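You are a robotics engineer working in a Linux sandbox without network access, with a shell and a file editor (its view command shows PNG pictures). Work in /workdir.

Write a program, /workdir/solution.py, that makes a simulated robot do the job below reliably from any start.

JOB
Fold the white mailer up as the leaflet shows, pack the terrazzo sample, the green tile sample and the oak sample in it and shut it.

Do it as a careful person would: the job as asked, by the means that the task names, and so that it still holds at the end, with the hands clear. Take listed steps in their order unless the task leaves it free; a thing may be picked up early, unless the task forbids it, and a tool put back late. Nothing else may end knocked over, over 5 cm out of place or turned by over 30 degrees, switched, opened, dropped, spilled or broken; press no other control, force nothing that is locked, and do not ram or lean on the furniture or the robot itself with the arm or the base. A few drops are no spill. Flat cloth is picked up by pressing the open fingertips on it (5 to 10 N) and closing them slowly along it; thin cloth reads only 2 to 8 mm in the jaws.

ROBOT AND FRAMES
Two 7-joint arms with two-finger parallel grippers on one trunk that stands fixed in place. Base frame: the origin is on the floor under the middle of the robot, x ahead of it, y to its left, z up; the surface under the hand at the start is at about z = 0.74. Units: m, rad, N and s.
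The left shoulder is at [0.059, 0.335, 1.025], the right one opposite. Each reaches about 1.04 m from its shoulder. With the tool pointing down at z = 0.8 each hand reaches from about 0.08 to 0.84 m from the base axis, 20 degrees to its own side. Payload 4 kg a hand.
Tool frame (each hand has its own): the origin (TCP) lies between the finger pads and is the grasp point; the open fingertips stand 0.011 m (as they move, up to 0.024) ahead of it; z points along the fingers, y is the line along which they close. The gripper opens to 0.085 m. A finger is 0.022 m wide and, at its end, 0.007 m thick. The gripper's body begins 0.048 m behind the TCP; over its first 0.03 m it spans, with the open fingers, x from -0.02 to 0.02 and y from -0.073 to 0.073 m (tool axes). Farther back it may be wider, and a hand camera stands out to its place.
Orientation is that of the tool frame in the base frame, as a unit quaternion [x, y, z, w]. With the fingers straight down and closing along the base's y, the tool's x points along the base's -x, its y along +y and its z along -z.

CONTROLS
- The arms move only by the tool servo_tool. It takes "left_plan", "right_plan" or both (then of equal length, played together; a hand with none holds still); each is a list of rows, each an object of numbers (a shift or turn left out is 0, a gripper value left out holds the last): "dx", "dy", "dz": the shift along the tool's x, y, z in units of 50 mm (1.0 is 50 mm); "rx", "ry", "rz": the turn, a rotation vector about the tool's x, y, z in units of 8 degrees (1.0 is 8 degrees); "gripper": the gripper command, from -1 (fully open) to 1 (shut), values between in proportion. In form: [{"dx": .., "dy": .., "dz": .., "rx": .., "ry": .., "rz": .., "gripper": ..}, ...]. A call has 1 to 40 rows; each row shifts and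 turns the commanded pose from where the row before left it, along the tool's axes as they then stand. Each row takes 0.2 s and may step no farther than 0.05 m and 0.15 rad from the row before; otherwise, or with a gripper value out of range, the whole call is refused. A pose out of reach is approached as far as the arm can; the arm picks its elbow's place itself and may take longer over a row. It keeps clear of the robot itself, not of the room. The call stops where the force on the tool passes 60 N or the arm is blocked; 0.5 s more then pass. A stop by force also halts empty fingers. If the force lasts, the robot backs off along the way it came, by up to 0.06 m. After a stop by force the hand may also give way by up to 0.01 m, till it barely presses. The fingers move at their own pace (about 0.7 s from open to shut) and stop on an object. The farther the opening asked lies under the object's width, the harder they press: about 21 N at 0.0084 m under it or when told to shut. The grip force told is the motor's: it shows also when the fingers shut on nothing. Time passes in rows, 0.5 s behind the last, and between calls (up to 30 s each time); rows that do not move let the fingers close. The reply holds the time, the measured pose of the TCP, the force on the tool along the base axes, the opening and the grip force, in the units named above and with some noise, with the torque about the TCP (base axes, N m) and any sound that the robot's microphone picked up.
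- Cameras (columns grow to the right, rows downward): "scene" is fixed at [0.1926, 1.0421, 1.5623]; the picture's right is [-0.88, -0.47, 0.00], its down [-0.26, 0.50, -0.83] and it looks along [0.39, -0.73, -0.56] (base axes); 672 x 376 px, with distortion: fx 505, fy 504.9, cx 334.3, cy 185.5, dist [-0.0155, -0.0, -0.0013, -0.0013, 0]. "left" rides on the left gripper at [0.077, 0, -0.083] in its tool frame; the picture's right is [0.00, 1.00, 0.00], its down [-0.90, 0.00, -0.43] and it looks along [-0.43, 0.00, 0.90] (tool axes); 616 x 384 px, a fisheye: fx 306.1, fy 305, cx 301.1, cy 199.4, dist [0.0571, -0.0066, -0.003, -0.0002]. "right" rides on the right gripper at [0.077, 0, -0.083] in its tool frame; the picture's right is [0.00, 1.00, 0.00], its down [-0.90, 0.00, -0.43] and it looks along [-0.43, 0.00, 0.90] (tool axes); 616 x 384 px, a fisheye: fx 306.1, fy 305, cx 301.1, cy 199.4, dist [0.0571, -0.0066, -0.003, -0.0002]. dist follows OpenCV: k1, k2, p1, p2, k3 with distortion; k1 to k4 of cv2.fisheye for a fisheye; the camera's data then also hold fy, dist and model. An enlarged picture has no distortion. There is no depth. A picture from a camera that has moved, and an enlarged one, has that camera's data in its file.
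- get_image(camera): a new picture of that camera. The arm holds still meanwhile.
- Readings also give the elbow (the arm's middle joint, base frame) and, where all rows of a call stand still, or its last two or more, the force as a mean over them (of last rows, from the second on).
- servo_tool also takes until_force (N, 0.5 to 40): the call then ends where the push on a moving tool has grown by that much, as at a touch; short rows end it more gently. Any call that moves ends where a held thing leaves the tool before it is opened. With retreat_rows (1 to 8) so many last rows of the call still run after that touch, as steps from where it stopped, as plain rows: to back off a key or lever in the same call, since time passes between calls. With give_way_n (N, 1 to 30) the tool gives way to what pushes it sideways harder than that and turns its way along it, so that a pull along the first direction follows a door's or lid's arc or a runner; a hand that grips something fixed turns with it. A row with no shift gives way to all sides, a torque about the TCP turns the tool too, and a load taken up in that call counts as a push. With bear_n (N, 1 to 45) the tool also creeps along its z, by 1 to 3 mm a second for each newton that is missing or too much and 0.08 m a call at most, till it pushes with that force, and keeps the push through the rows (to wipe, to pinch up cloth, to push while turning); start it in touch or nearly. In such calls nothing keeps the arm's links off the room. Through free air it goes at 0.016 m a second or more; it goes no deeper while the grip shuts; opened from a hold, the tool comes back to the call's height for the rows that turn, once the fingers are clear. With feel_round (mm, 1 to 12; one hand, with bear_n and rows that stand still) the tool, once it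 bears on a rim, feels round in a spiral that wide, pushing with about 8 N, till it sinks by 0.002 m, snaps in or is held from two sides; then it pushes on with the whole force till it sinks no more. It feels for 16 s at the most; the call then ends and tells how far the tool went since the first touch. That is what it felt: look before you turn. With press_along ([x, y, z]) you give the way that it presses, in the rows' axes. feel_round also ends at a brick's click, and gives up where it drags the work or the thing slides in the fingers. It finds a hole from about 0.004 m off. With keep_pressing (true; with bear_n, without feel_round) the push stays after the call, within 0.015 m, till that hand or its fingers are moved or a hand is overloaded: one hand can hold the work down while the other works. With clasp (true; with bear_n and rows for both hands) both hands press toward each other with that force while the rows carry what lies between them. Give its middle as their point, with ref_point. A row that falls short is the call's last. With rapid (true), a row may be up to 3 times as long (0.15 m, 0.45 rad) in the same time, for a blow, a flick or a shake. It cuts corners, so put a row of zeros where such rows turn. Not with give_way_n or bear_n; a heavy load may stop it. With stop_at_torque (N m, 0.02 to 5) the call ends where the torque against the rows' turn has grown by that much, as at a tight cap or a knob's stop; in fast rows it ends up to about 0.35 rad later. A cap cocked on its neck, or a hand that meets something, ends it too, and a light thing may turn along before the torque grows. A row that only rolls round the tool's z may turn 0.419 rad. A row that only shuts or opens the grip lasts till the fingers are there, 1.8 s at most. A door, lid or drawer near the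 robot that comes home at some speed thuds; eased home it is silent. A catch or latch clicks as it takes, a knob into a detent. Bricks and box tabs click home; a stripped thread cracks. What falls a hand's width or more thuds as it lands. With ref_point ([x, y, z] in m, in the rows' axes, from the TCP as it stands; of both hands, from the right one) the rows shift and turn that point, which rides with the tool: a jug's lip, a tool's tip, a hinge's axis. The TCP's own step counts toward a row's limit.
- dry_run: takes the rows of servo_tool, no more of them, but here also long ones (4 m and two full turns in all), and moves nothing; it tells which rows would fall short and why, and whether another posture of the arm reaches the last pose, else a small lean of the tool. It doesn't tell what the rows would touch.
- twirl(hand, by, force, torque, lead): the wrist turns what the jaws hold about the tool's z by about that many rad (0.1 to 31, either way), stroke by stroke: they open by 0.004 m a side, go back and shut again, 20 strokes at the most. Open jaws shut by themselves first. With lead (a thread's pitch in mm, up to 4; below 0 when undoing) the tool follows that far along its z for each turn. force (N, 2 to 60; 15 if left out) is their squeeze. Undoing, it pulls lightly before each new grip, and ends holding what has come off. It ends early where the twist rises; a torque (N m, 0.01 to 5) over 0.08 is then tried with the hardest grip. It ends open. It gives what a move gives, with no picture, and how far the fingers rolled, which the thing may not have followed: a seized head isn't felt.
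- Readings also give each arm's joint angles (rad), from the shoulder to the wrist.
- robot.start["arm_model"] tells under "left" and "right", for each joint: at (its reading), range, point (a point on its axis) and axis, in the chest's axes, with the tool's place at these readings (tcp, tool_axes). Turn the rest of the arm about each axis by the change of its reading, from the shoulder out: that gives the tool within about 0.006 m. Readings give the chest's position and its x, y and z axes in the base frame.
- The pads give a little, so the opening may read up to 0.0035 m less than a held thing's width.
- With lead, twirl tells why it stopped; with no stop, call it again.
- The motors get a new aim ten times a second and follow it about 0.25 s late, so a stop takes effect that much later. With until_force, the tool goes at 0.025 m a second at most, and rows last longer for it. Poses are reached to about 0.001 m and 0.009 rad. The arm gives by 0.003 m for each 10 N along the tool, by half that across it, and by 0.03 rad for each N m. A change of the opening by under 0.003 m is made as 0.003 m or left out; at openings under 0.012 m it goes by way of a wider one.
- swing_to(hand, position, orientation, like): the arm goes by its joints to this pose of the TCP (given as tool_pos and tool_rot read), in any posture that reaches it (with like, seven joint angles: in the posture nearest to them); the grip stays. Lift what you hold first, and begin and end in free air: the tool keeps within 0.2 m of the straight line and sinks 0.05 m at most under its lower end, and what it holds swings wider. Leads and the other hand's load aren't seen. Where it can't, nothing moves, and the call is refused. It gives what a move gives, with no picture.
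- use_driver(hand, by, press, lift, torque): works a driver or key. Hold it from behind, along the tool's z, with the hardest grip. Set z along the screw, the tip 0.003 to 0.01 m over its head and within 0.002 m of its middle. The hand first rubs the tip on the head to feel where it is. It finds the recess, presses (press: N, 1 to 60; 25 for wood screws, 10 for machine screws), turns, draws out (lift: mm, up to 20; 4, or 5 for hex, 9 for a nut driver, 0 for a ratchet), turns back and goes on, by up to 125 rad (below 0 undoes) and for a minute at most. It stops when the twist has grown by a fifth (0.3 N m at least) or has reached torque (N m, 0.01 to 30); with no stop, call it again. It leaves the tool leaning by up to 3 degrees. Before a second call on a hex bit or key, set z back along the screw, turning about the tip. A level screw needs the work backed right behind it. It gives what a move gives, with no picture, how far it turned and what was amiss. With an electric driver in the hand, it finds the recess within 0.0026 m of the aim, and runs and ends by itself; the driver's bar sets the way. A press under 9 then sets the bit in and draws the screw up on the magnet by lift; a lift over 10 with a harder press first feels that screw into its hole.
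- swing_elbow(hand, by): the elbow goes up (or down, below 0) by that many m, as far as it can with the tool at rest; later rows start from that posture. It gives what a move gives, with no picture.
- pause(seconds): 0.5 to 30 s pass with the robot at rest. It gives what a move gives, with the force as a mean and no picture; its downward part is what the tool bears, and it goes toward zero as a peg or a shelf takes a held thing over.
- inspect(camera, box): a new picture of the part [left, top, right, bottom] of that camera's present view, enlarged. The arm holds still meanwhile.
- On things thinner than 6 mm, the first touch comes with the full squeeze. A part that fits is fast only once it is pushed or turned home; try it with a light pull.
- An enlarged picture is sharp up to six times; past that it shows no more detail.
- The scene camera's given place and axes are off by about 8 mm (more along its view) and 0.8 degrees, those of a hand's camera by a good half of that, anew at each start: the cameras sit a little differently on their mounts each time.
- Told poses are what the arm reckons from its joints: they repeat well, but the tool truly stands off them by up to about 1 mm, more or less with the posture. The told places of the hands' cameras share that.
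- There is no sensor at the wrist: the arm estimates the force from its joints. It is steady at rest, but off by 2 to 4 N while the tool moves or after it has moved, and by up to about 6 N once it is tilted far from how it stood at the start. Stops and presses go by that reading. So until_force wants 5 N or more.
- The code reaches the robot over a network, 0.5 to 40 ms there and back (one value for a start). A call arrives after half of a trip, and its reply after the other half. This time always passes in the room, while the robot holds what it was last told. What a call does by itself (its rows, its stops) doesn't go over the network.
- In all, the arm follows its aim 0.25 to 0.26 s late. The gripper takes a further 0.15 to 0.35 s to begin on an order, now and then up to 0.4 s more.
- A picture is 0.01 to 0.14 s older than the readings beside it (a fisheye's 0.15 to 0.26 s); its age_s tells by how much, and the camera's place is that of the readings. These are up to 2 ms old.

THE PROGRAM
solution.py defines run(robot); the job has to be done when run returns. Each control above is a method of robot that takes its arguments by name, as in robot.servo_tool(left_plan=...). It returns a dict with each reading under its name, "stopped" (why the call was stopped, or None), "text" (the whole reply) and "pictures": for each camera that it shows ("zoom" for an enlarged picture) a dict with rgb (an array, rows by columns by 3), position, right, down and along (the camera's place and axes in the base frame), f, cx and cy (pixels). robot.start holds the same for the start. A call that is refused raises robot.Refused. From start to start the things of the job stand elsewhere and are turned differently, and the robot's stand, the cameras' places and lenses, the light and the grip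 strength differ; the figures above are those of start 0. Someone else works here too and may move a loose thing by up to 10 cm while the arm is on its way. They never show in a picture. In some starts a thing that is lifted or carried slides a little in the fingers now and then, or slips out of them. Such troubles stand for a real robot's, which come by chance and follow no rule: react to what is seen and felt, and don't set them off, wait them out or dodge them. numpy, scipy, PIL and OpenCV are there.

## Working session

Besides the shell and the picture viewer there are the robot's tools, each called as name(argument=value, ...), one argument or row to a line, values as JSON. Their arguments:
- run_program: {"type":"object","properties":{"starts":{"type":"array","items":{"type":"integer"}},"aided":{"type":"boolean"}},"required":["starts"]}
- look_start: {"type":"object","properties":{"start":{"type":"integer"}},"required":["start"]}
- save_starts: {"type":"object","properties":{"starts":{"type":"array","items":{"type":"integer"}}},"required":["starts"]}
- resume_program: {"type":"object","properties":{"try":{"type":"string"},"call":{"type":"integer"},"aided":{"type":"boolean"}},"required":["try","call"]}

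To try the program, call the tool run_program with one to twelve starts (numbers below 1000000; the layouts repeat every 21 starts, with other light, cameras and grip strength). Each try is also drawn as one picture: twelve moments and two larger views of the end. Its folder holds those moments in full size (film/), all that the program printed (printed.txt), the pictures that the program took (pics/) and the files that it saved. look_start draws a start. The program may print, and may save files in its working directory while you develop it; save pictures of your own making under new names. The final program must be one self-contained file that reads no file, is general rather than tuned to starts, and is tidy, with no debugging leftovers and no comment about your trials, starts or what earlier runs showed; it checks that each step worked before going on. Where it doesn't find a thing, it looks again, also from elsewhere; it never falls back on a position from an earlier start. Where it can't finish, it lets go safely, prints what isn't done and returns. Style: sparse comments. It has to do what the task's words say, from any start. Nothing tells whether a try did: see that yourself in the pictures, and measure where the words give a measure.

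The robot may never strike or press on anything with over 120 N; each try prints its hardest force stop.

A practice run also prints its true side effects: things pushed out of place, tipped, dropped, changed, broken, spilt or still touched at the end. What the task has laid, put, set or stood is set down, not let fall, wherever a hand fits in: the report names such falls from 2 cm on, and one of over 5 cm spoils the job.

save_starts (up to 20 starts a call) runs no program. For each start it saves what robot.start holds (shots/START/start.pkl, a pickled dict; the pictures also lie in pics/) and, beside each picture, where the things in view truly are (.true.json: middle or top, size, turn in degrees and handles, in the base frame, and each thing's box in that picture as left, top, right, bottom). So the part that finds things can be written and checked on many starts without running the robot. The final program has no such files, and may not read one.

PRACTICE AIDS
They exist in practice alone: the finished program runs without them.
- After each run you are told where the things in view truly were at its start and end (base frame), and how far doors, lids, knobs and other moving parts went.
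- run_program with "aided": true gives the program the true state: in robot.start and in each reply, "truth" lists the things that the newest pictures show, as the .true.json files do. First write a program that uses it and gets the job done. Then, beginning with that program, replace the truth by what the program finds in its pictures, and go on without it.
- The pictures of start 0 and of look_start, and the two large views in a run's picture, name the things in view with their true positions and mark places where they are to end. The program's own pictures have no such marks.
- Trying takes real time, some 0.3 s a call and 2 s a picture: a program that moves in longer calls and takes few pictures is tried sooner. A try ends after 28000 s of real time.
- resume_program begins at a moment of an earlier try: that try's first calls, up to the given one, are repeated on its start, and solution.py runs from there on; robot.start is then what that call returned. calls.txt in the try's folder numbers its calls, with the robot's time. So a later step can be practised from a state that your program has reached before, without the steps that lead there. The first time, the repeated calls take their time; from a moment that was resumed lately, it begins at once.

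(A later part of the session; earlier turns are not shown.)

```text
truly, at the end (base frame, m): white mailer right wall top middle [0.521, -0.094, 0.81], turned to 93.3 degrees (shut 90.0, open 0.0); white mailer left wall top middle [0.51, 0.086, 0.81], turned to 93.2 degrees (shut 90.0, open 0.0); white mailer right outer wall middle [0.521, -0.098, 0.776], turned to 89.6 degrees (shut 90.0, open 0.0); white mailer right lid wing middle [0.523, -0.087, 0.783], turned to 88.1 degrees (shut 90.0, open 0.0); white mailer left outer wall middle [0.509, 0.089, 0.776], turned to 89.6 degrees (shut 90.0, open 0.0); white mailer left lid wing middle [0.512, 0.078, 0.783], turned to 88.1 degrees (shut 90.0, open 0.0); white mailer right inner wall middle [0.521, -0.091, 0.776], turned to 87.1 degrees (shut 90.0, open 0.0); white mailer left inner wall middle [0.51, 0.082, 0.776], turned to 87.2 degrees (shut 90.0, open 0.0); white mailer lid middle [0.516, -0.004, 0.808], turned to 91.5 degrees (shut 90.0, open 0.0); white mailer front wall middle [0.464, -0.008, 0.776], turned to 89.3 degrees (shut 90.0, open 0.0); white mailer tuck flap middle [0.467, -0.008, 0.775], turned to 88.1 degrees (shut 90.0, open 0.0); white mailer back wall middle [0.566, -0.001, 0.776], turned to 91.1 degrees (shut 90.0, open 0.0)
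truly, parts that move: white mailer left inner wall turns from 90 (shut) to 0 (open) degrees: -0 at the start, -0 to 127 on the way, 87.2 at the end; white mailer left wall top turns from 90 (shut) to 0 (open) degrees: -0 at the start, -0.5 to 93.4 on the way, 93.2 at the end; white mailer left outer wall turns from 90 (shut) to 0 (open) degrees: -0 at the start, -0.9 to 90.4 on the way, 89.6 at the end; white mailer right front ear turns from 90 (shut) to 0 (open) degrees: -0 at the start, -27.9 to 145.6 on the way, 89.5 at the end; white mailer left front ear turns from 90 (shut) to 0 (open) degrees: -0 at the start, -27.9 to 144.8 on the way, 89.5 at the end; white mailer front wall turns from 90 (shut) to 0 (open) degrees: 0 at the start, 0 to 147.2 on the way, 89.3 at the end; white mailer left back ear turns from 90 (shut) to 0 (open) degrees: 0 at the start, -12.7 to 144.2 on the way, 89.5 at the end; white mailer right outer wall turns from 90 (shut) to 0 (open) degrees: -0 at the start, -0 to 90.5 on the way, 89.6 at the end
The mailer is folded, packed and shut.

start 75: the program ran to its end; ended at 1198 s after 522 calls; force stops 0; side effects: none; picture: runs/075_start75/film.png
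truly, at the start (base frame, m): white mailer middle [0.55, -0.085, 0.741], turned -114.0 degrees; terrazzo sample middle [0.724, -0.338, 0.748], turned 150.0 degrees; white mailer inside top [0.553, -0.087, 0.743], turned -114.0 degrees; green tile sample middle [0.762, -0.489, 0.748], turned 96.0 degrees; oak sample middle [0.692, 0.194, 0.748], turned -74.0 degrees; white mailer left front ear middle [0.519, 0.052, 0.741], turned to -0.0 degrees (shut 90.0, open 0.0); white mailer right inner wall middle [0.466, -0.27, 0.741], turned to -0.0 degrees (shut 90.0, open 0.0); white mailer right wall top middle [0.482, -0.237, 0.741], turned to -0.0 degrees (shut 90.0, open 0.0); white mailer front wall middle [0.471, -0.05, 0.741], turned to 0.0 degrees (shut 90.0, open 0.0); white mailer right back ear middle [0.581, -0.223, 0.741], turned to 0.0 degrees (shut 90.0, open 0.0); white mailer right outer wall middle [0.497, -0.202, 0.741], turned to -0.0 degrees (shut 90.0, open 0.0); white mailer right lid wing middle [0.66, -0.253, 0.741], turned to 0.0 degrees (shut 90.0, open 0.0); white mailer left outer wall middle [0.602, 0.031, 0.741], turned to -0.0 degrees (shut 90.0, open 0.0); white mailer left wall top middle [0.618, 0.066, 0.741], turned to -0.0 degrees (shut 90.0, open 0.0); white mailer left inner wall middle [0.633, 0.1, 0.741], turned to -0.0 degrees (shut 90.0, open 0.0); white mailer right front ear middle [0.426, -0.153, 0.741], turned to -0.0 degrees (shut 90.0, open 0.0)
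truly, at the end (base frame, m): white mailer left wall top middle [0.486, 0.083, 0.81], turned to 93.1 degrees (shut 90.0, open 0.0); white mailer right wall top middle [0.487, -0.097, 0.81], turned to 93.1 degrees (shut 90.0, open 0.0); white mailer left outer wall middle [0.486, 0.087, 0.776], turned to 89.6 degrees (shut 90.0, open 0.0); white mailer left lid wing middle [0.488, 0.076, 0.783], turned to 88.1 degrees (shut 90.0, open 0.0); white mailer right outer wall middle [0.487, -0.1, 0.776], turned to 89.6 degrees (shut 90.0, open 0.0); white mailer right lid wing middle [0.489, -0.09, 0.783], turned to 88.1 degrees (shut 90.0, open 0.0); white mailer left inner wall middle [0.486, 0.08, 0.777], turned to 87.3 degrees (shut 90.0, open 0.0); white mailer right inner wall middle [0.487, -0.094, 0.777], turned to 87.3 degrees (shut 90.0, open 0.0); white mailer lid middle [0.486, -0.007, 0.808], turned to 91.5 degrees (shut 90.0, open 0.0); white mailer front wall middle [0.434, -0.007, 0.776], turned to 89.3 degrees (shut 90.0, open 0.0); white mailer tuck flap middle [0.437, -0.007, 0.775], turned to 88.1 degrees (shut 90.0, open 0.0); white mailer back wall middle [0.537, -0.007, 0.776], turned to 91.1 degrees (shut 90.0, open 0.0)
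truly, parts that move: white mailer left front ear turns from 90 (shut) to 0 (open) degrees: -0 at the start, -28 to 145.2 on the way, 89.5 at the end; white mailer right inner wall turns from 90 (shut) to 0 (open) degrees: -0 at the start, -0 to 125.6 on the way, 87.3 at the end; white mailer right wall top turns from 90 (shut) to 0 (open) degrees: -0 at the start, -0.3 to 94.9 on the way, 93.1 at the end; white mailer front wall turns from 90 (shut) to 0 (open) degrees: 0 at the start, 0 to 147.3 on the way, 89.3 at the end; white mailer right back ear turns from 90 (shut) to 0 (open) degrees: 0 at the start, -1 to 145.1 on the way, 89.5 at the end; white mailer right outer wall turns from 90 (shut) to 0 (open) degrees: -0 at the start, -0 to 90.4 on the way, 89.6 at the end; white mailer right lid wing turns from 90 (shut) to 0 (open) degrees: 0 at the start, 0 to 93.1 on the way, 88.1 at the end; white mailer left outer wall turns from 90 (shut) to 0 (open) degrees: -0 at the start, -3 to 90.4 on the way, 89.6 at the end
Backing off: the fingertips felt nothing.
The mailer is folded, packed and shut.

start 76: the program ran to its end; ended at 1212 s after 517 calls; force stops 0; side effects: none; picture: runs/075_start76/film.png
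truly, at the start (base frame, m): white mailer middle [0.574, -0.021, 0.741], turned -77.0 degrees; terrazzo sample middle [0.774, -0.183, 0.748], turned 19.0 degrees; white mailer inside top [0.577, -0.02, 0.743], turned -77.0 degrees; green tile sample middle [0.598, -0.324, 0.748], turned -81.0 degrees; oak sample middle [0.712, 0.258, 0.748], turned 155.0 degrees; white mailer right inner wall middle [0.618, -0.219, 0.741], turned to -0.0 degrees (shut 90.0, open 0.0); white mailer right wall top middle [0.61, -0.183, 0.741], turned to -0.0 degrees (shut 90.0, open 0.0); white mailer right front ear middle [0.516, -0.149, 0.741], turned to -0.0 degrees (shut 90.0, open 0.0); white mailer right outer wall middle [0.602, -0.146, 0.741], turned to -0.0 degrees (shut 90.0, open 0.0); white mailer left inner wall middle [0.529, 0.177, 0.741], turned to -0.0 degrees (shut 90.0, open 0.0); white mailer left front ear middle [0.466, 0.071, 0.741], turned to -0.0 degrees (shut 90.0, open 0.0); white mailer left wall top middle [0.537, 0.141, 0.741], turned to -0.0 degrees (shut 90.0, open 0.0); white mailer left outer wall middle [0.546, 0.104, 0.741], turned to -0.0 degrees (shut 90.0, open 0.0); white mailer right back ear middle [0.681, -0.112, 0.741], turned to 0.0 degrees (shut 90.0, open 0.0); white mailer front wall middle [0.49, -0.04, 0.741], turned to 0.0 degrees (shut 90.0, open 0.0); white mailer left back ear middle [0.631, 0.108, 0.741], turned to 0.0 degrees (shut 90.0, open 0.0)
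truly, at the end (base frame, m): white mailer left wall top middle [0.48, 0.077, 0.81], turned to 93.4 degrees (shut 90.0, open 0.0); white mailer right wall top middle [0.492, -0.103, 0.81], turned to 93.3 degrees (shut 90.0, open 0.0); white mailer left outer wall middle [0.48, 0.08, 0.776], turned to 89.6 degrees (shut 90.0, open 0.0); white mailer right outer wall middle [0.492, -0.106, 0.776], turned to 89.6 degrees (shut 90.0, open 0.0); white mailer left lid wing middle [0.482, 0.07, 0.783], turned to 88.4 degrees (shut 90.0, open 0.0); white mailer right lid wing middle [0.493, -0.095, 0.783], turned to 88.6 degrees (shut 90.0, open 0.0); white mailer left inner wall middle [0.48, 0.074, 0.776], turned to 86.7 degrees (shut 90.0, open 0.0); white mailer right inner wall middle [0.492, -0.099, 0.776], turned to 86.6 degrees (shut 90.0, open 0.0); white mailer lid middle [0.486, -0.013, 0.808], turned to 91.5 degrees (shut 90.0, open 0.0); white mailer front wall middle [0.434, -0.016, 0.776], turned to 89.3 degrees (shut 90.0, open 0.0); white mailer tuck flap middle [0.437, -0.016, 0.775], turned to 88.1 degrees (shut 90.0, open 0.0); white mailer back wall middle [0.537, -0.01, 0.776], turned to 91.1 degrees (shut 90.0, open 0.0)
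truly, parts that move: white mailer right inner wall turns from 90 (shut) to 0 (open) degrees: -0 at the start, -0 to 126.5 on the way, 86.6 at the end; white mailer right wall top turns from 90 (shut) to 0 (open) degrees: -0 at the start, -0.4 to 94.9 on the way, 93.3 at the end; white mailer right front ear turns from 90 (shut) to 0 (open) degrees: -0 at the start, -29.1 to 146.7 on the way, 89.5 at the end; white mailer right outer wall turns from 90 (shut) to 0 (open) degrees: -0 at the start, -0 to 90.4 on the way, 89.6 at the end; white mailer left inner wall turns from 90 (shut) to 0 (open) degrees: -0 at the start, -0 to 127.6 on the way, 86.7 at the end; white mailer left front ear turns from 90 (shut) to 0 (open) degrees: -0 at the start, -29.1 to 144.6 on the way, 89.5 at the end; white mailer left wall top turns from 90 (shut) to 0 (open) degrees: -0 at the start, -0.5 to 93.5 on the way, 93.4 at the end; white mailer left outer wall turns from 90 (shut) to 0 (open) degrees: -0 at the start, -2.5 to 90.4 on the way, 89.6 at the end
The mailer is folded, packed and shut.

start 77: the program ran to its end; ended at 1179 s after 526 calls; force stops 0; side effects: none; picture: runs/075_start77/film.png
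truly, at the start (base frame, m): white mailer middle [0.576, -0.024, 0.741], turned -87.0 degrees; terrazzo sample middle [0.73, -0.466, 0.748], turned -155.0 degrees; white mailer inside top [0.58, -0.024, 0.743], turned -87.0 degrees; green tile sample middle [0.785, -0.243, 0.748], turned -121.0 degrees; oak sample middle [0.867, 0.277, 0.748], turned -56.0 degrees; white mailer left inner wall middle [0.565, 0.178, 0.741], turned to -0.0 degrees (shut 90.0, open 0.0); white mailer left wall top middle [0.567, 0.141, 0.741], turned to -0.0 degrees (shut 90.0, open 0.0); white mailer left outer wall middle [0.569, 0.104, 0.741], turned to -0.0 degrees (shut 90.0, open 0.0); white mailer left front ear middle [0.485, 0.084, 0.741], turned to -0.0 degrees (shut 90.0, open 0.0); white mailer right inner wall middle [0.586, -0.227, 0.741], turned to -0.0 degrees (shut 90.0, open 0.0); white mailer right wall top middle [0.584, -0.19, 0.741], turned to -0.0 degrees (shut 90.0, open 0.0); white mailer left back ear middle [0.654, 0.093, 0.741], turned to 0.0 degrees (shut 90.0, open 0.0); white mailer right outer wall middle [0.582, -0.152, 0.741], turned to -0.0 degrees (shut 90.0, open 0.0); white mailer right front ear middle [0.497, -0.141, 0.741], turned to -0.0 degrees (shut 90.0, open 0.0); white mailer front wall middle [0.49, -0.029, 0.741], turned to 0.0 degrees (shut 90.0, open 0.0); white mailer left lid wing middle [0.74, 0.092, 0.741], turned to 0.0 degrees (shut 90.0, open 0.0)
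truly, at the end (base frame, m): white mailer right wall top middle [0.532, -0.1, 0.811], turned to 89.0 degrees (shut 90.0, open 0.0); white mailer left wall top middle [0.523, 0.08, 0.811], turned to 88.4 degrees (shut 90.0, open 0.0); white mailer right outer wall middle [0.532, -0.103, 0.776], turned to 89.6 degrees (shut 90.0, open 0.0); white mailer right lid wing middle [0.534, -0.092, 0.783], turned to 88.7 degrees (shut 90.0, open 0.0); white mailer left outer wall middle [0.523, 0.083, 0.776], turned to 89.6 degrees (shut 90.0, open 0.0); white mailer left lid wing middle [0.525, 0.073, 0.783], turned to 88.7 degrees (shut 90.0, open 0.0); white mailer right inner wall middle [0.532, -0.096, 0.777], turned to 90.9 degrees (shut 90.0, open 0.0); white mailer left inner wall middle [0.523, 0.077, 0.777], turned to 91.5 degrees (shut 90.0, open 0.0); white mailer lid middle [0.528, -0.01, 0.808], turned to 91.5 degrees (shut 90.0, open 0.0); white mailer front wall middle [0.475, -0.013, 0.776], turned to 89.3 degrees (shut 90.0, open 0.0); white mailer tuck flap middle [0.478, -0.012, 0.775], turned to 88.1 degrees (shut 90.0, open 0.0); white mailer back wall middle [0.578, -0.007, 0.776], turned to 91.1 degrees (shut 90.0, open 0.0)
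truly, parts that move: white mailer left inner wall turns from 90 (shut) to 0 (open) degrees: -0 at the start, -0 to 125.1 on the way, 91.5 at the end; white mailer left wall top turns from 90 (shut) to 0 (open) degrees: -0 at the start, -0.4 to 88.6 on the way, 88.4 at the end; white mailer left outer wall turns from 90 (shut) to 0 (open) degrees: -0 at the start, -1.4 to 90.5 on the way, 89.6 at the end; white mailer left front ear turns from 90 (shut) to 0 (open) degrees: -0 at the start, -27.9 to 143.2 on the way, 89.5 at the end; white mailer right inner wall turns from 90 (shut) to 0 (open) degrees: -0 at the start, -0 to 124.1 on the way, 90.9 at the end; white mailer right wall top turns from 90 (shut) to 0 (open) degrees: -0 at the start, -0.3 to 90.5 on the way, 89 at the end; white mailer left back ear turns from 90 (shut) to 0 (open) degrees: 0 at the start, -13.8 to 144.8 on the way, 89.5 at the end; white mailer right outer wall turns from 90 (shut) to 0 (open) degrees: -0 at the start, -0 to 90.4 on the way, 89.6 at the end
Backing off: a move was cut short (stopped in row 4 (right hand): the held thing left the tool; the commanded pose is now the measured one).
The mailer is folded, packed and shut.

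start 78: the program ran to its end; ended at 1107 s after 485 calls; force stops 0; side effects: none; picture: runs/075_start78/film.png
truly, at the start (base frame, m): white mailer middle [0.589, -0.058, 0.741], turned -86.0 degrees; terrazzo sample middle [0.727, -0.3, 0.748], turned 0.0 degrees; white mailer inside top [0.593, -0.058, 0.743], turned -86.0 degrees; green tile sample middle [0.644, -0.442, 0.748], turned 20.0 degrees; oak sample middle [0.72, 0.284, 0.748], turned 125.0 degrees; white mailer left front ear middle [0.497, 0.049, 0.741], turned to -0.0 degrees (shut 90.0, open 0.0); white mailer left outer wall middle [0.58, 0.07, 0.741], turned to -0.0 degrees (shut 90.0, open 0.0); white mailer left wall top middle [0.578, 0.108, 0.741], turned to -0.0 degrees (shut 90.0, open 0.0); white mailer front wall middle [0.504, -0.064, 0.741], turned to 0.0 degrees (shut 90.0, open 0.0); white mailer left inner wall middle [0.575, 0.144, 0.741], turned to -0.0 degrees (shut 90.0, open 0.0); white mailer right inner wall middle [0.603, -0.26, 0.741], turned to -0.0 degrees (shut 90.0, open 0.0); white mailer left back ear middle [0.666, 0.06, 0.741], turned to 0.0 degrees (shut 90.0, open 0.0); white mailer right wall top middle [0.601, -0.223, 0.741], turned to -0.0 degrees (shut 90.0, open 0.0); white mailer right front ear middle [0.513, -0.176, 0.741], turned to -0.0 degrees (shut 90.0, open 0.0); white mailer right outer wall middle [0.598, -0.186, 0.741], turned to -0.0 degrees (shut 90.0, open 0.0); white mailer back wall middle [0.675, -0.052, 0.741], turned to -0.0 degrees (shut 90.0, open 0.0)
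truly, at the end (base frame, m): white mailer left wall top middle [0.515, 0.082, 0.811], turned to 87.3 degrees (shut 90.0, open 0.0); white mailer right wall top middle [0.526, -0.098, 0.811], turned to 88.7 degrees (shut 90.0, open 0.0); white mailer left outer wall middle [0.515, 0.085, 0.776], turned to 89.6 degrees (shut 90.0, open 0.0); white mailer left lid wing middle [0.518, 0.074, 0.783], turned to 88.1 degrees (shut 90.0, open 0.0); white mailer right outer wall middle [0.526, -0.102, 0.776], turned to 89.6 degrees (shut 90.0, open 0.0); white mailer right lid wing middle [0.527, -0.091, 0.783], turned to 88.3 degrees (shut 90.0, open 0.0); white mailer left inner wall middle [0.515, 0.078, 0.777], turned to 93.1 degrees (shut 90.0, open 0.0); white mailer right inner wall middle [0.525, -0.095, 0.777], turned to 91.5 degrees (shut 90.0, open 0.0); white mailer lid middle [0.521, -0.008, 0.808], turned to 91.5 degrees (shut 90.0, open 0.0); white mailer front wall middle [0.469, -0.011, 0.776], turned to 89.3 degrees (shut 90.0, open 0.0); white mailer tuck flap middle [0.472, -0.011, 0.775], turned to 88.1 degrees (shut 90.0, open 0.0); white mailer back wall middle [0.571, -0.006, 0.776], turned to 91.1 degrees (shut 90.0, open 0.0)
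truly, parts that move: white mailer left front ear turns from 90 (shut) to 0 (open) degrees: -0 at the start, -34.9 to 146 on the way, 89.5 at the end; white mailer left outer wall turns from 90 (shut) to 0 (open) degrees: -0 at the start, -0.9 to 90.4 on the way, 89.6 at the end; white mailer left wall top turns from 90 (shut) to 0 (open) degrees: -0 at the start, -0.5 to 87.6 on the way, 87.3 at the end; white mailer front wall turns from 90 (shut) to 0 (open) degrees: 0 at the start, 0 to 148.8 on the way, 89.3 at the end; white mailer left inner wall turns from 90 (shut) to 0 (open) degrees: -0 at the start, -0 to 126.7 on the way, 93.1 at the end; white mailer right inner wall turns from 90 (shut) to 0 (open) degrees: -0 at the start, -0 to 124.7 on the way, 91.5 at the end; white mailer left back ear turns from 90 (shut) to 0 (open) degrees: 0 at the start, -11.1 to 146.5 on the way, 89.5 at the end; white mailer right wall top turns from 90 (shut) to 0 (open) degrees: -0 at the start, -0.3 to 89.2 on the way, 88.7 at the end
The mailer is folded, packed and shut.

start 79: the program ran to its end; ended at 1143 s after 501 calls; force stops 0; side effects: none; picture: runs/075_start79/film.png
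truly, at the start (base frame, m): white mailer middle [0.577, -0.092, 0.741], turned -64.0 degrees; terrazzo sample middle [0.842, -0.259, 0.748], turned 172.0 degrees; white mailer inside top [0.58, -0.09, 0.743], turned -64.0 degrees; green tile sample middle [0.686, -0.385, 0.748], turned -25.0 degrees; oak sample middle [0.692, 0.175, 0.748], turned 147.0 degrees; white mailer left inner wall middle [0.489, 0.091, 0.741], turned to -0.0 degrees (shut 90.0, open 0.0); white mailer left wall top middle [0.505, 0.058, 0.741], turned to -0.0 degrees (shut 90.0, open 0.0); white mailer right front ear middle [0.549, -0.23, 0.741], turned to -0.0 degrees (shut 90.0, open 0.0); white mailer left outer wall middle [0.522, 0.024, 0.741], turned to -0.0 degrees (shut 90.0, open 0.0); white mailer left front ear middle [0.452, -0.026, 0.741], turned to -0.0 degrees (shut 90.0, open 0.0); white mailer front wall middle [0.499, -0.129, 0.741], turned to 0.0 degrees (shut 90.0, open 0.0); white mailer left back ear middle [0.604, 0.046, 0.741], turned to 0.0 degrees (shut 90.0, open 0.0); white mailer right outer wall middle [0.632, -0.207, 0.741], turned to -0.0 degrees (shut 90.0, open 0.0); white mailer right wall top middle [0.648, -0.241, 0.741], turned to -0.0 degrees (shut 90.0, open 0.0); white mailer right inner wall middle [0.664, -0.275, 0.741], turned to -0.0 degrees (shut 90.0, open 0.0); white mailer left lid wing middle [0.684, 0.078, 0.741], turned to 0.0 degrees (shut 90.0, open 0.0)
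truly, at the end (base frame, m): white mailer left wall top middle [0.511, 0.08, 0.811], turned to 87.3 degrees (shut 90.0, open 0.0); white mailer right wall top middle [0.528, -0.1, 0.81], turned to 93.2 degrees (shut 90.0, open 0.0); white mailer left outer wall middle [0.511, 0.083, 0.776], turned to 89.6 degrees (shut 90.0, open 0.0); white mailer left lid wing middle [0.514, 0.072, 0.783], turned to 88.1 degrees (shut 90.0, open 0.0); white mailer right outer wall middle [0.529, -0.103, 0.776], turned to 89.6 degrees (shut 90.0, open 0.0); white mailer right lid wing middle [0.53, -0.092, 0.783], turned to 88.1 degrees (shut 90.0, open 0.0); white mailer left inner wall middle [0.511, 0.076, 0.777], turned to 93.1 degrees (shut 90.0, open 0.0); white mailer right inner wall middle [0.528, -0.097, 0.776], turned to 87.2 degrees (shut 90.0, open 0.0); white mailer lid middle [0.52, -0.01, 0.808], turned to 91.5 degrees (shut 90.0, open 0.0); white mailer front wall middle [0.468, -0.015, 0.776], turned to 89.3 degrees (shut 90.0, open 0.0); white mailer tuck flap middle [0.471, -0.015, 0.775], turned to 88.1 degrees (shut 90.0, open 0.0); white mailer back wall middle [0.57, -0.005, 0.776], turned to 91.1 degrees (shut 90.0, open 0.0)
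truly, parts that move: white mailer left inner wall turns from 90 (shut) to 0 (open) degrees: -0 at the start, -0 to 128.2 on the way, 93.1 at the end; white mailer left wall top turns from 90 (shut) to 0 (open) degrees: -0 at the start, -0.5 to 87.7 on the way, 87.3 at the end; white mailer right front ear turns from 90 (shut) to 0 (open) degrees: -0 at the start, -27.1 to 143 on the way, 89.5 at the end; white mailer left outer wall turns from 90 (shut) to 0 (open) degrees: -0 at the start, -1.1 to 90.4 on the way, 89.6 at the end; white mailer left front ear turns from 90 (shut) to 0 (open) degrees: -0 at the start, -27.1 to 145 on the way, 89.5 at the end; white mailer front wall turns from 90 (shut) to 0 (open) degrees: 0 at the start, 0 to 146.3 on the way, 89.3 at the end; white mailer left back ear turns from 90 (shut) to 0 (open) degrees: 0 at the start, -13.5 to 145.9 on the way, 89.5 at the end; white mailer right outer wall turns from 90 (shut) to 0 (open) degrees: -0 at the start, -0 to 90.4 on the way, 89.6 at the end
The mailer is folded, packed and shut.

start 80: the program ran to its end; ended at 1237 s after 543 calls; force stops 0; side effects: none; picture: runs/075_start80/film.png
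truly, at the start (base frame, m): white mailer middle [0.572, 0.117, 0.741], turned -163.0 degrees; terrazzo sample middle [0.756, -0.201, 0.748], turned 123.0 degrees; white mailer inside top [0.573, 0.114, 0.743], turned -163.0 degrees; green tile sample middle [0.75, -0.349, 0.748], turned 41.0 degrees; oak sample middle [0.603, 0.417, 0.748], turned 113.0 degrees; white mailer front wall middle [0.546, 0.199, 0.741], turned to 0.0 degrees (shut 90.0, open 0.0); white mailer right front ear middle [0.439, 0.164, 0.741], turned to -0.0 degrees (shut 90.0, open 0.0); white mailer right outer wall middle [0.45, 0.079, 0.741], turned to -0.0 degrees (shut 90.0, open 0.0); white mailer left front ear middle [0.654, 0.232, 0.741], turned to -0.0 degrees (shut 90.0, open 0.0); white mailer right wall top middle [0.414, 0.068, 0.741], turned to -0.0 degrees (shut 90.0, open 0.0); white mailer back wall middle [0.598, 0.035, 0.741], turned to -0.0 degrees (shut 90.0, open 0.0); white mailer right inner wall middle [0.379, 0.057, 0.741], turned to -0.0 degrees (shut 90.0, open 0.0); white mailer left outer wall middle [0.694, 0.156, 0.741], turned to -0.0 degrees (shut 90.0, open 0.0); white mailer right back ear middle [0.49, 0.003, 0.741], turned to 0.0 degrees (shut 90.0, open 0.0); white mailer right lid wing middle [0.521, -0.077, 0.741], turned to 0.0 degrees (shut 90.0, open 0.0); white mailer tuck flap middle [0.647, -0.122, 0.741], turned to -0.0 degrees (shut 90.0, open 0.0)
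truly, at the end (base frame, m): white mailer right wall top middle [0.475, -0.092, 0.81], turned to 93.1 degrees (shut 90.0, open 0.0); white mailer left wall top middle [0.476, 0.088, 0.811], turned to 89.7 degrees (shut 90.0, open 0.0); white mailer right outer wall middle [0.475, -0.096, 0.776], turned to 89.6 degrees (shut 90.0, open 0.0); white mailer right lid wing middle [0.477, -0.085, 0.783], turned to 88.1 degrees (shut 90.0, open 0.0); white mailer left outer wall middle [0.476, 0.091, 0.776], turned to 89.6 degrees (shut 90.0, open 0.0); white mailer left lid wing middle [0.478, 0.081, 0.783], turned to 88.1 degrees (shut 90.0, open 0.0); white mailer right inner wall middle [0.475, -0.089, 0.777], turned to 87.3 degrees (shut 90.0, open 0.0); white mailer left inner wall middle [0.476, 0.085, 0.777], turned to 90.7 degrees (shut 90.0, open 0.0); white mailer lid middle [0.476, -0.002, 0.808], turned to 91.5 degrees (shut 90.0, open 0.0); white mailer front wall middle [0.424, -0.002, 0.776], turned to 89.3 degrees (shut 90.0, open 0.0); white mailer tuck flap middle [0.427, -0.002, 0.775], turned to 88.1 degrees (shut 90.0, open 0.0); white mailer back wall middle [0.526, -0.003, 0.776], turned to 91.1 degrees (shut 90.0, open 0.0)
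truly, parts that move: white mailer front wall turns from 90 (shut) to 0 (open) degrees: 0 at the start, 0 to 148.3 on the way, 89.3 at the end; white mailer right front ear turns from 90 (shut) to 0 (open) degrees: -0 at the start, -32.9 to 148.2 on the way, 89.5 at the end; white mailer right outer wall turns from 90 (shut) to 0 (open) degrees: -0 at the start, -0 to 90.4 on the way, 89.6 at the end; white mailer left front ear turns from 90 (shut) to 0 (open) degrees: -0 at the start, -32.9 to 146.1 on the way, 89.5 at the end; white mailer right wall top turns from 90 (shut) to 0 (open) degrees: -0 at the start, -0.4 to 94.3 on the way, 93.1 at the end; white mailer back wall turns from 90 (shut) to 0 (open) degrees: -0 at the start, -0 to 100.3 on the way, 91.1 at the end; white mailer right inner wall turns from 90 (shut) to 0 (open) degrees: -0 at the start, -0 to 124.6 on the way, 87.3 at the end; white mailer left outer wall turns from 90 (shut) to 0 (open) degrees: -0 at the start, -0.5 to 90.4 on the way, 89.6 at the end
The mailer is folded, packed and shut.
```

```bash
cd /workdir; cmp solution.py tmp/final_075.py && echo same; ls runs/075_start70; ls runs/075_start70/film; ls runs/075_start70/pics | tail -22; tail -5 runs/075_start70/calls.txt | cut -c1-200; df -h . | tail -1
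```

```text
same
calls.txt
film
film.png
pics
printed.txt
solution.py
00_0s.png
01_45s.png
02_84s.png
03_124s.png
04_183s.png
05_264s.png
06_424s.png
07_584s.png
08_769s.png
09_900s.png
10_1063s.png
11_1284s.png
573_left.json
573_left.png
576_right.json
576_right.png
577_left.json
577_left.png
592_right.json
592_right.png
593_left.json
593_left.png
596_right.json
596_right.png
597_left.json
597_left.png
613_right.json
613_right.png
614_left.json
614_left.png
617_right.json
617_right.png
618_left.json
618_left.png
558 1274.1 s servo_tool
559 1275.2 s pause
560 1275.2 s get_image
561 1275.2 s get_image
562 1283.8 s servo_tool
/dev/vda        252G  8.3G   73G  11% /
```

```bash
cd /workdir; ls runs/075_start70/pics | grep png | tr '\n' ' '; echo; grep -n get_image runs/075_start70/calls.txt | tail -60 | awk '{print $2"s"}' | tr '\n' ' '
python3 - <<'P'
import cv2,glob,numpy as np
ims=[]
for s in range(69,81):
    f=sorted(glob.glob(f'runs/075_start{s}/film/11_*.png'))[0]
    im=cv2.imread(f); im=cv2.resize(im,(504,282),interpolation=cv2.INTER_AREA)
    cv2.putText(im,str(s),(5,22),0,.7,(0,255,255),2); ims.append(im)
cv2.imwrite('tmp/ends_075.png',np.vstack([np.hstack(ims[i:i+3]) for i in range(0,12,3)]))
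P
```

```text
000_left.png 000_right.png 000_scene.png 006_right.png 007_left.png 011_right.png 012_left.png 015_right.png 016_left.png 023_right.png 024_left.png 031_right.png 032_left.png 039_right.png 040_left.png 047_right.png 048_left.png 055_right.png 056_left.png 063_right.png 064_left.png 071_right.png 072_left.png 079_right.png 080_left.png 091_right.png 092_left.png 095_right.png 096_left.png 100_right.png 101_left.png 104_right.png 105_left.png 112_right.png 126_right.png 127_left.png 131_right.png 132_left.png 139_right.png 150_right.png 153_right.png 165_right.png 169_right.png 186_right.png 187_left.png 190_right.png 191_left.png 198_right.png 214_right.png 215_left.png 218_right.png 219_left.png 226_left.png 242_right.png 243_left.png 246_right.png 247_left.png 253_right.png 262_right.png 265_right.png 277_right.png 278_left.png 281_right.png 282_left.png 289_right.png 315_right.png 316_left.png 320_right.png 321_left.png 327_left.png 340_right.png 341_left.png 344_right.png 345_left.png 351_left.png 360_left.png 363_left.png 374_right.png 375_left.png 378_right.png 379_left.png 386_left.png 403_right.png 404_left.png 408_right.png 409_left.png 413_right.png 414_left.png 418_right.png 434_right.png 435_left.png 438_right.png 439_left.png 446_right.png 447_left.png 451_right.png 457_left.png 466_right.png 467_left.png 470_right.png 471_left.png 478_right.png 482_right.png 483_left.png 487_right.png 493_left.png 502_right.png 503_left.png 506_right.png 507_left.png 514_right.png 518_right.png 519_left.png 523_left.png 530_right.png 538_right.png 539_left.png 542_right.png 543_left.png 550_right.png 572_right.png 573_left.png 576_right.png 577_left.png 592_right.png 593_left.png 596_right.png 597_left.png 613_right.png 614_left.png 617_right.png 618_left.png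 
697.8s 697.9s 710.4s 727.1s 729.7s 754.5s 754.5s 757.1s 757.1s 771.2s 808.4s 808.5s 810.9s 810.9s 816.5s 816.6s 824.2s 852.8s 852.8s 855.2s 855.3s 869.2s 869.2s 876.8s 886.6s 903.8s 903.9s 906.3s 906.3s 921.0s 927.1s 927.1s 936.7s 947.0s 964.0s 964.1s 966.5s 966.5s 981.1s 987.8s 987.9s 995.1s 1006.3s 1023.6s 1023.6s 1026.2s 1026.2s 1039.3s 1113.1s 1113.1s 1116.3s 1116.3s 1191.0s 1191.0s 1193.7s 1193.7s 1272.6s 1272.7s 1275.2s 1275.2s 
```

View /workdir/tmp/ends_075.png

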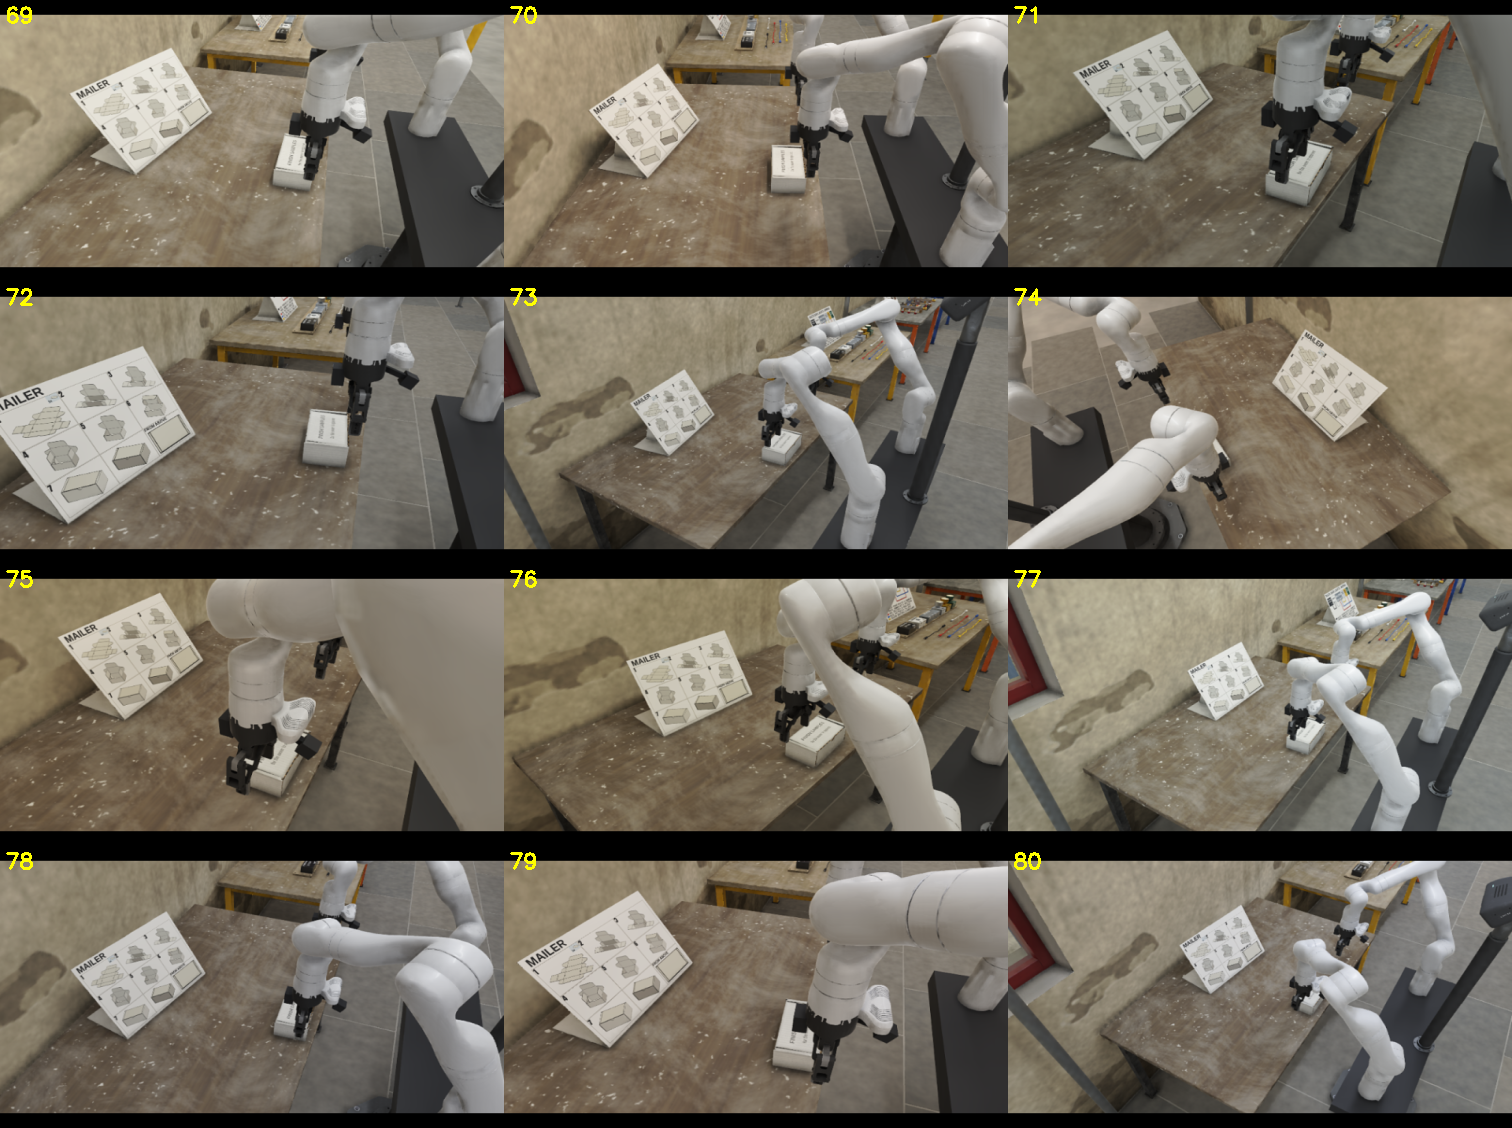

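```bash
cd /workdir; python3 - <<'P'
import cv2,glob,numpy as np
ims=[]
for s in range(69,81):
    fs=sorted(glob.glob(f'runs/075_start{s}/pics/*.png'))
    pair=[]
    for f in fs[-13],fs[-2]:
        im=cv2.imread(f)[40:300,150:460]; im=cv2.resize(im,(279,234),interpolation=cv2.INTER_AREA)
        cv2.putText(im,str(s),(5,22),0,.7,(0,255,255),2); pair.append(im)
    ims.append(np.hstack(pair))
cv2.imwrite('tmp/tops_075.png',np.vstack([np.hstack(ims[i:i+3]) for i in range(0,12,3)]))
P
```

```text
(no output)
```

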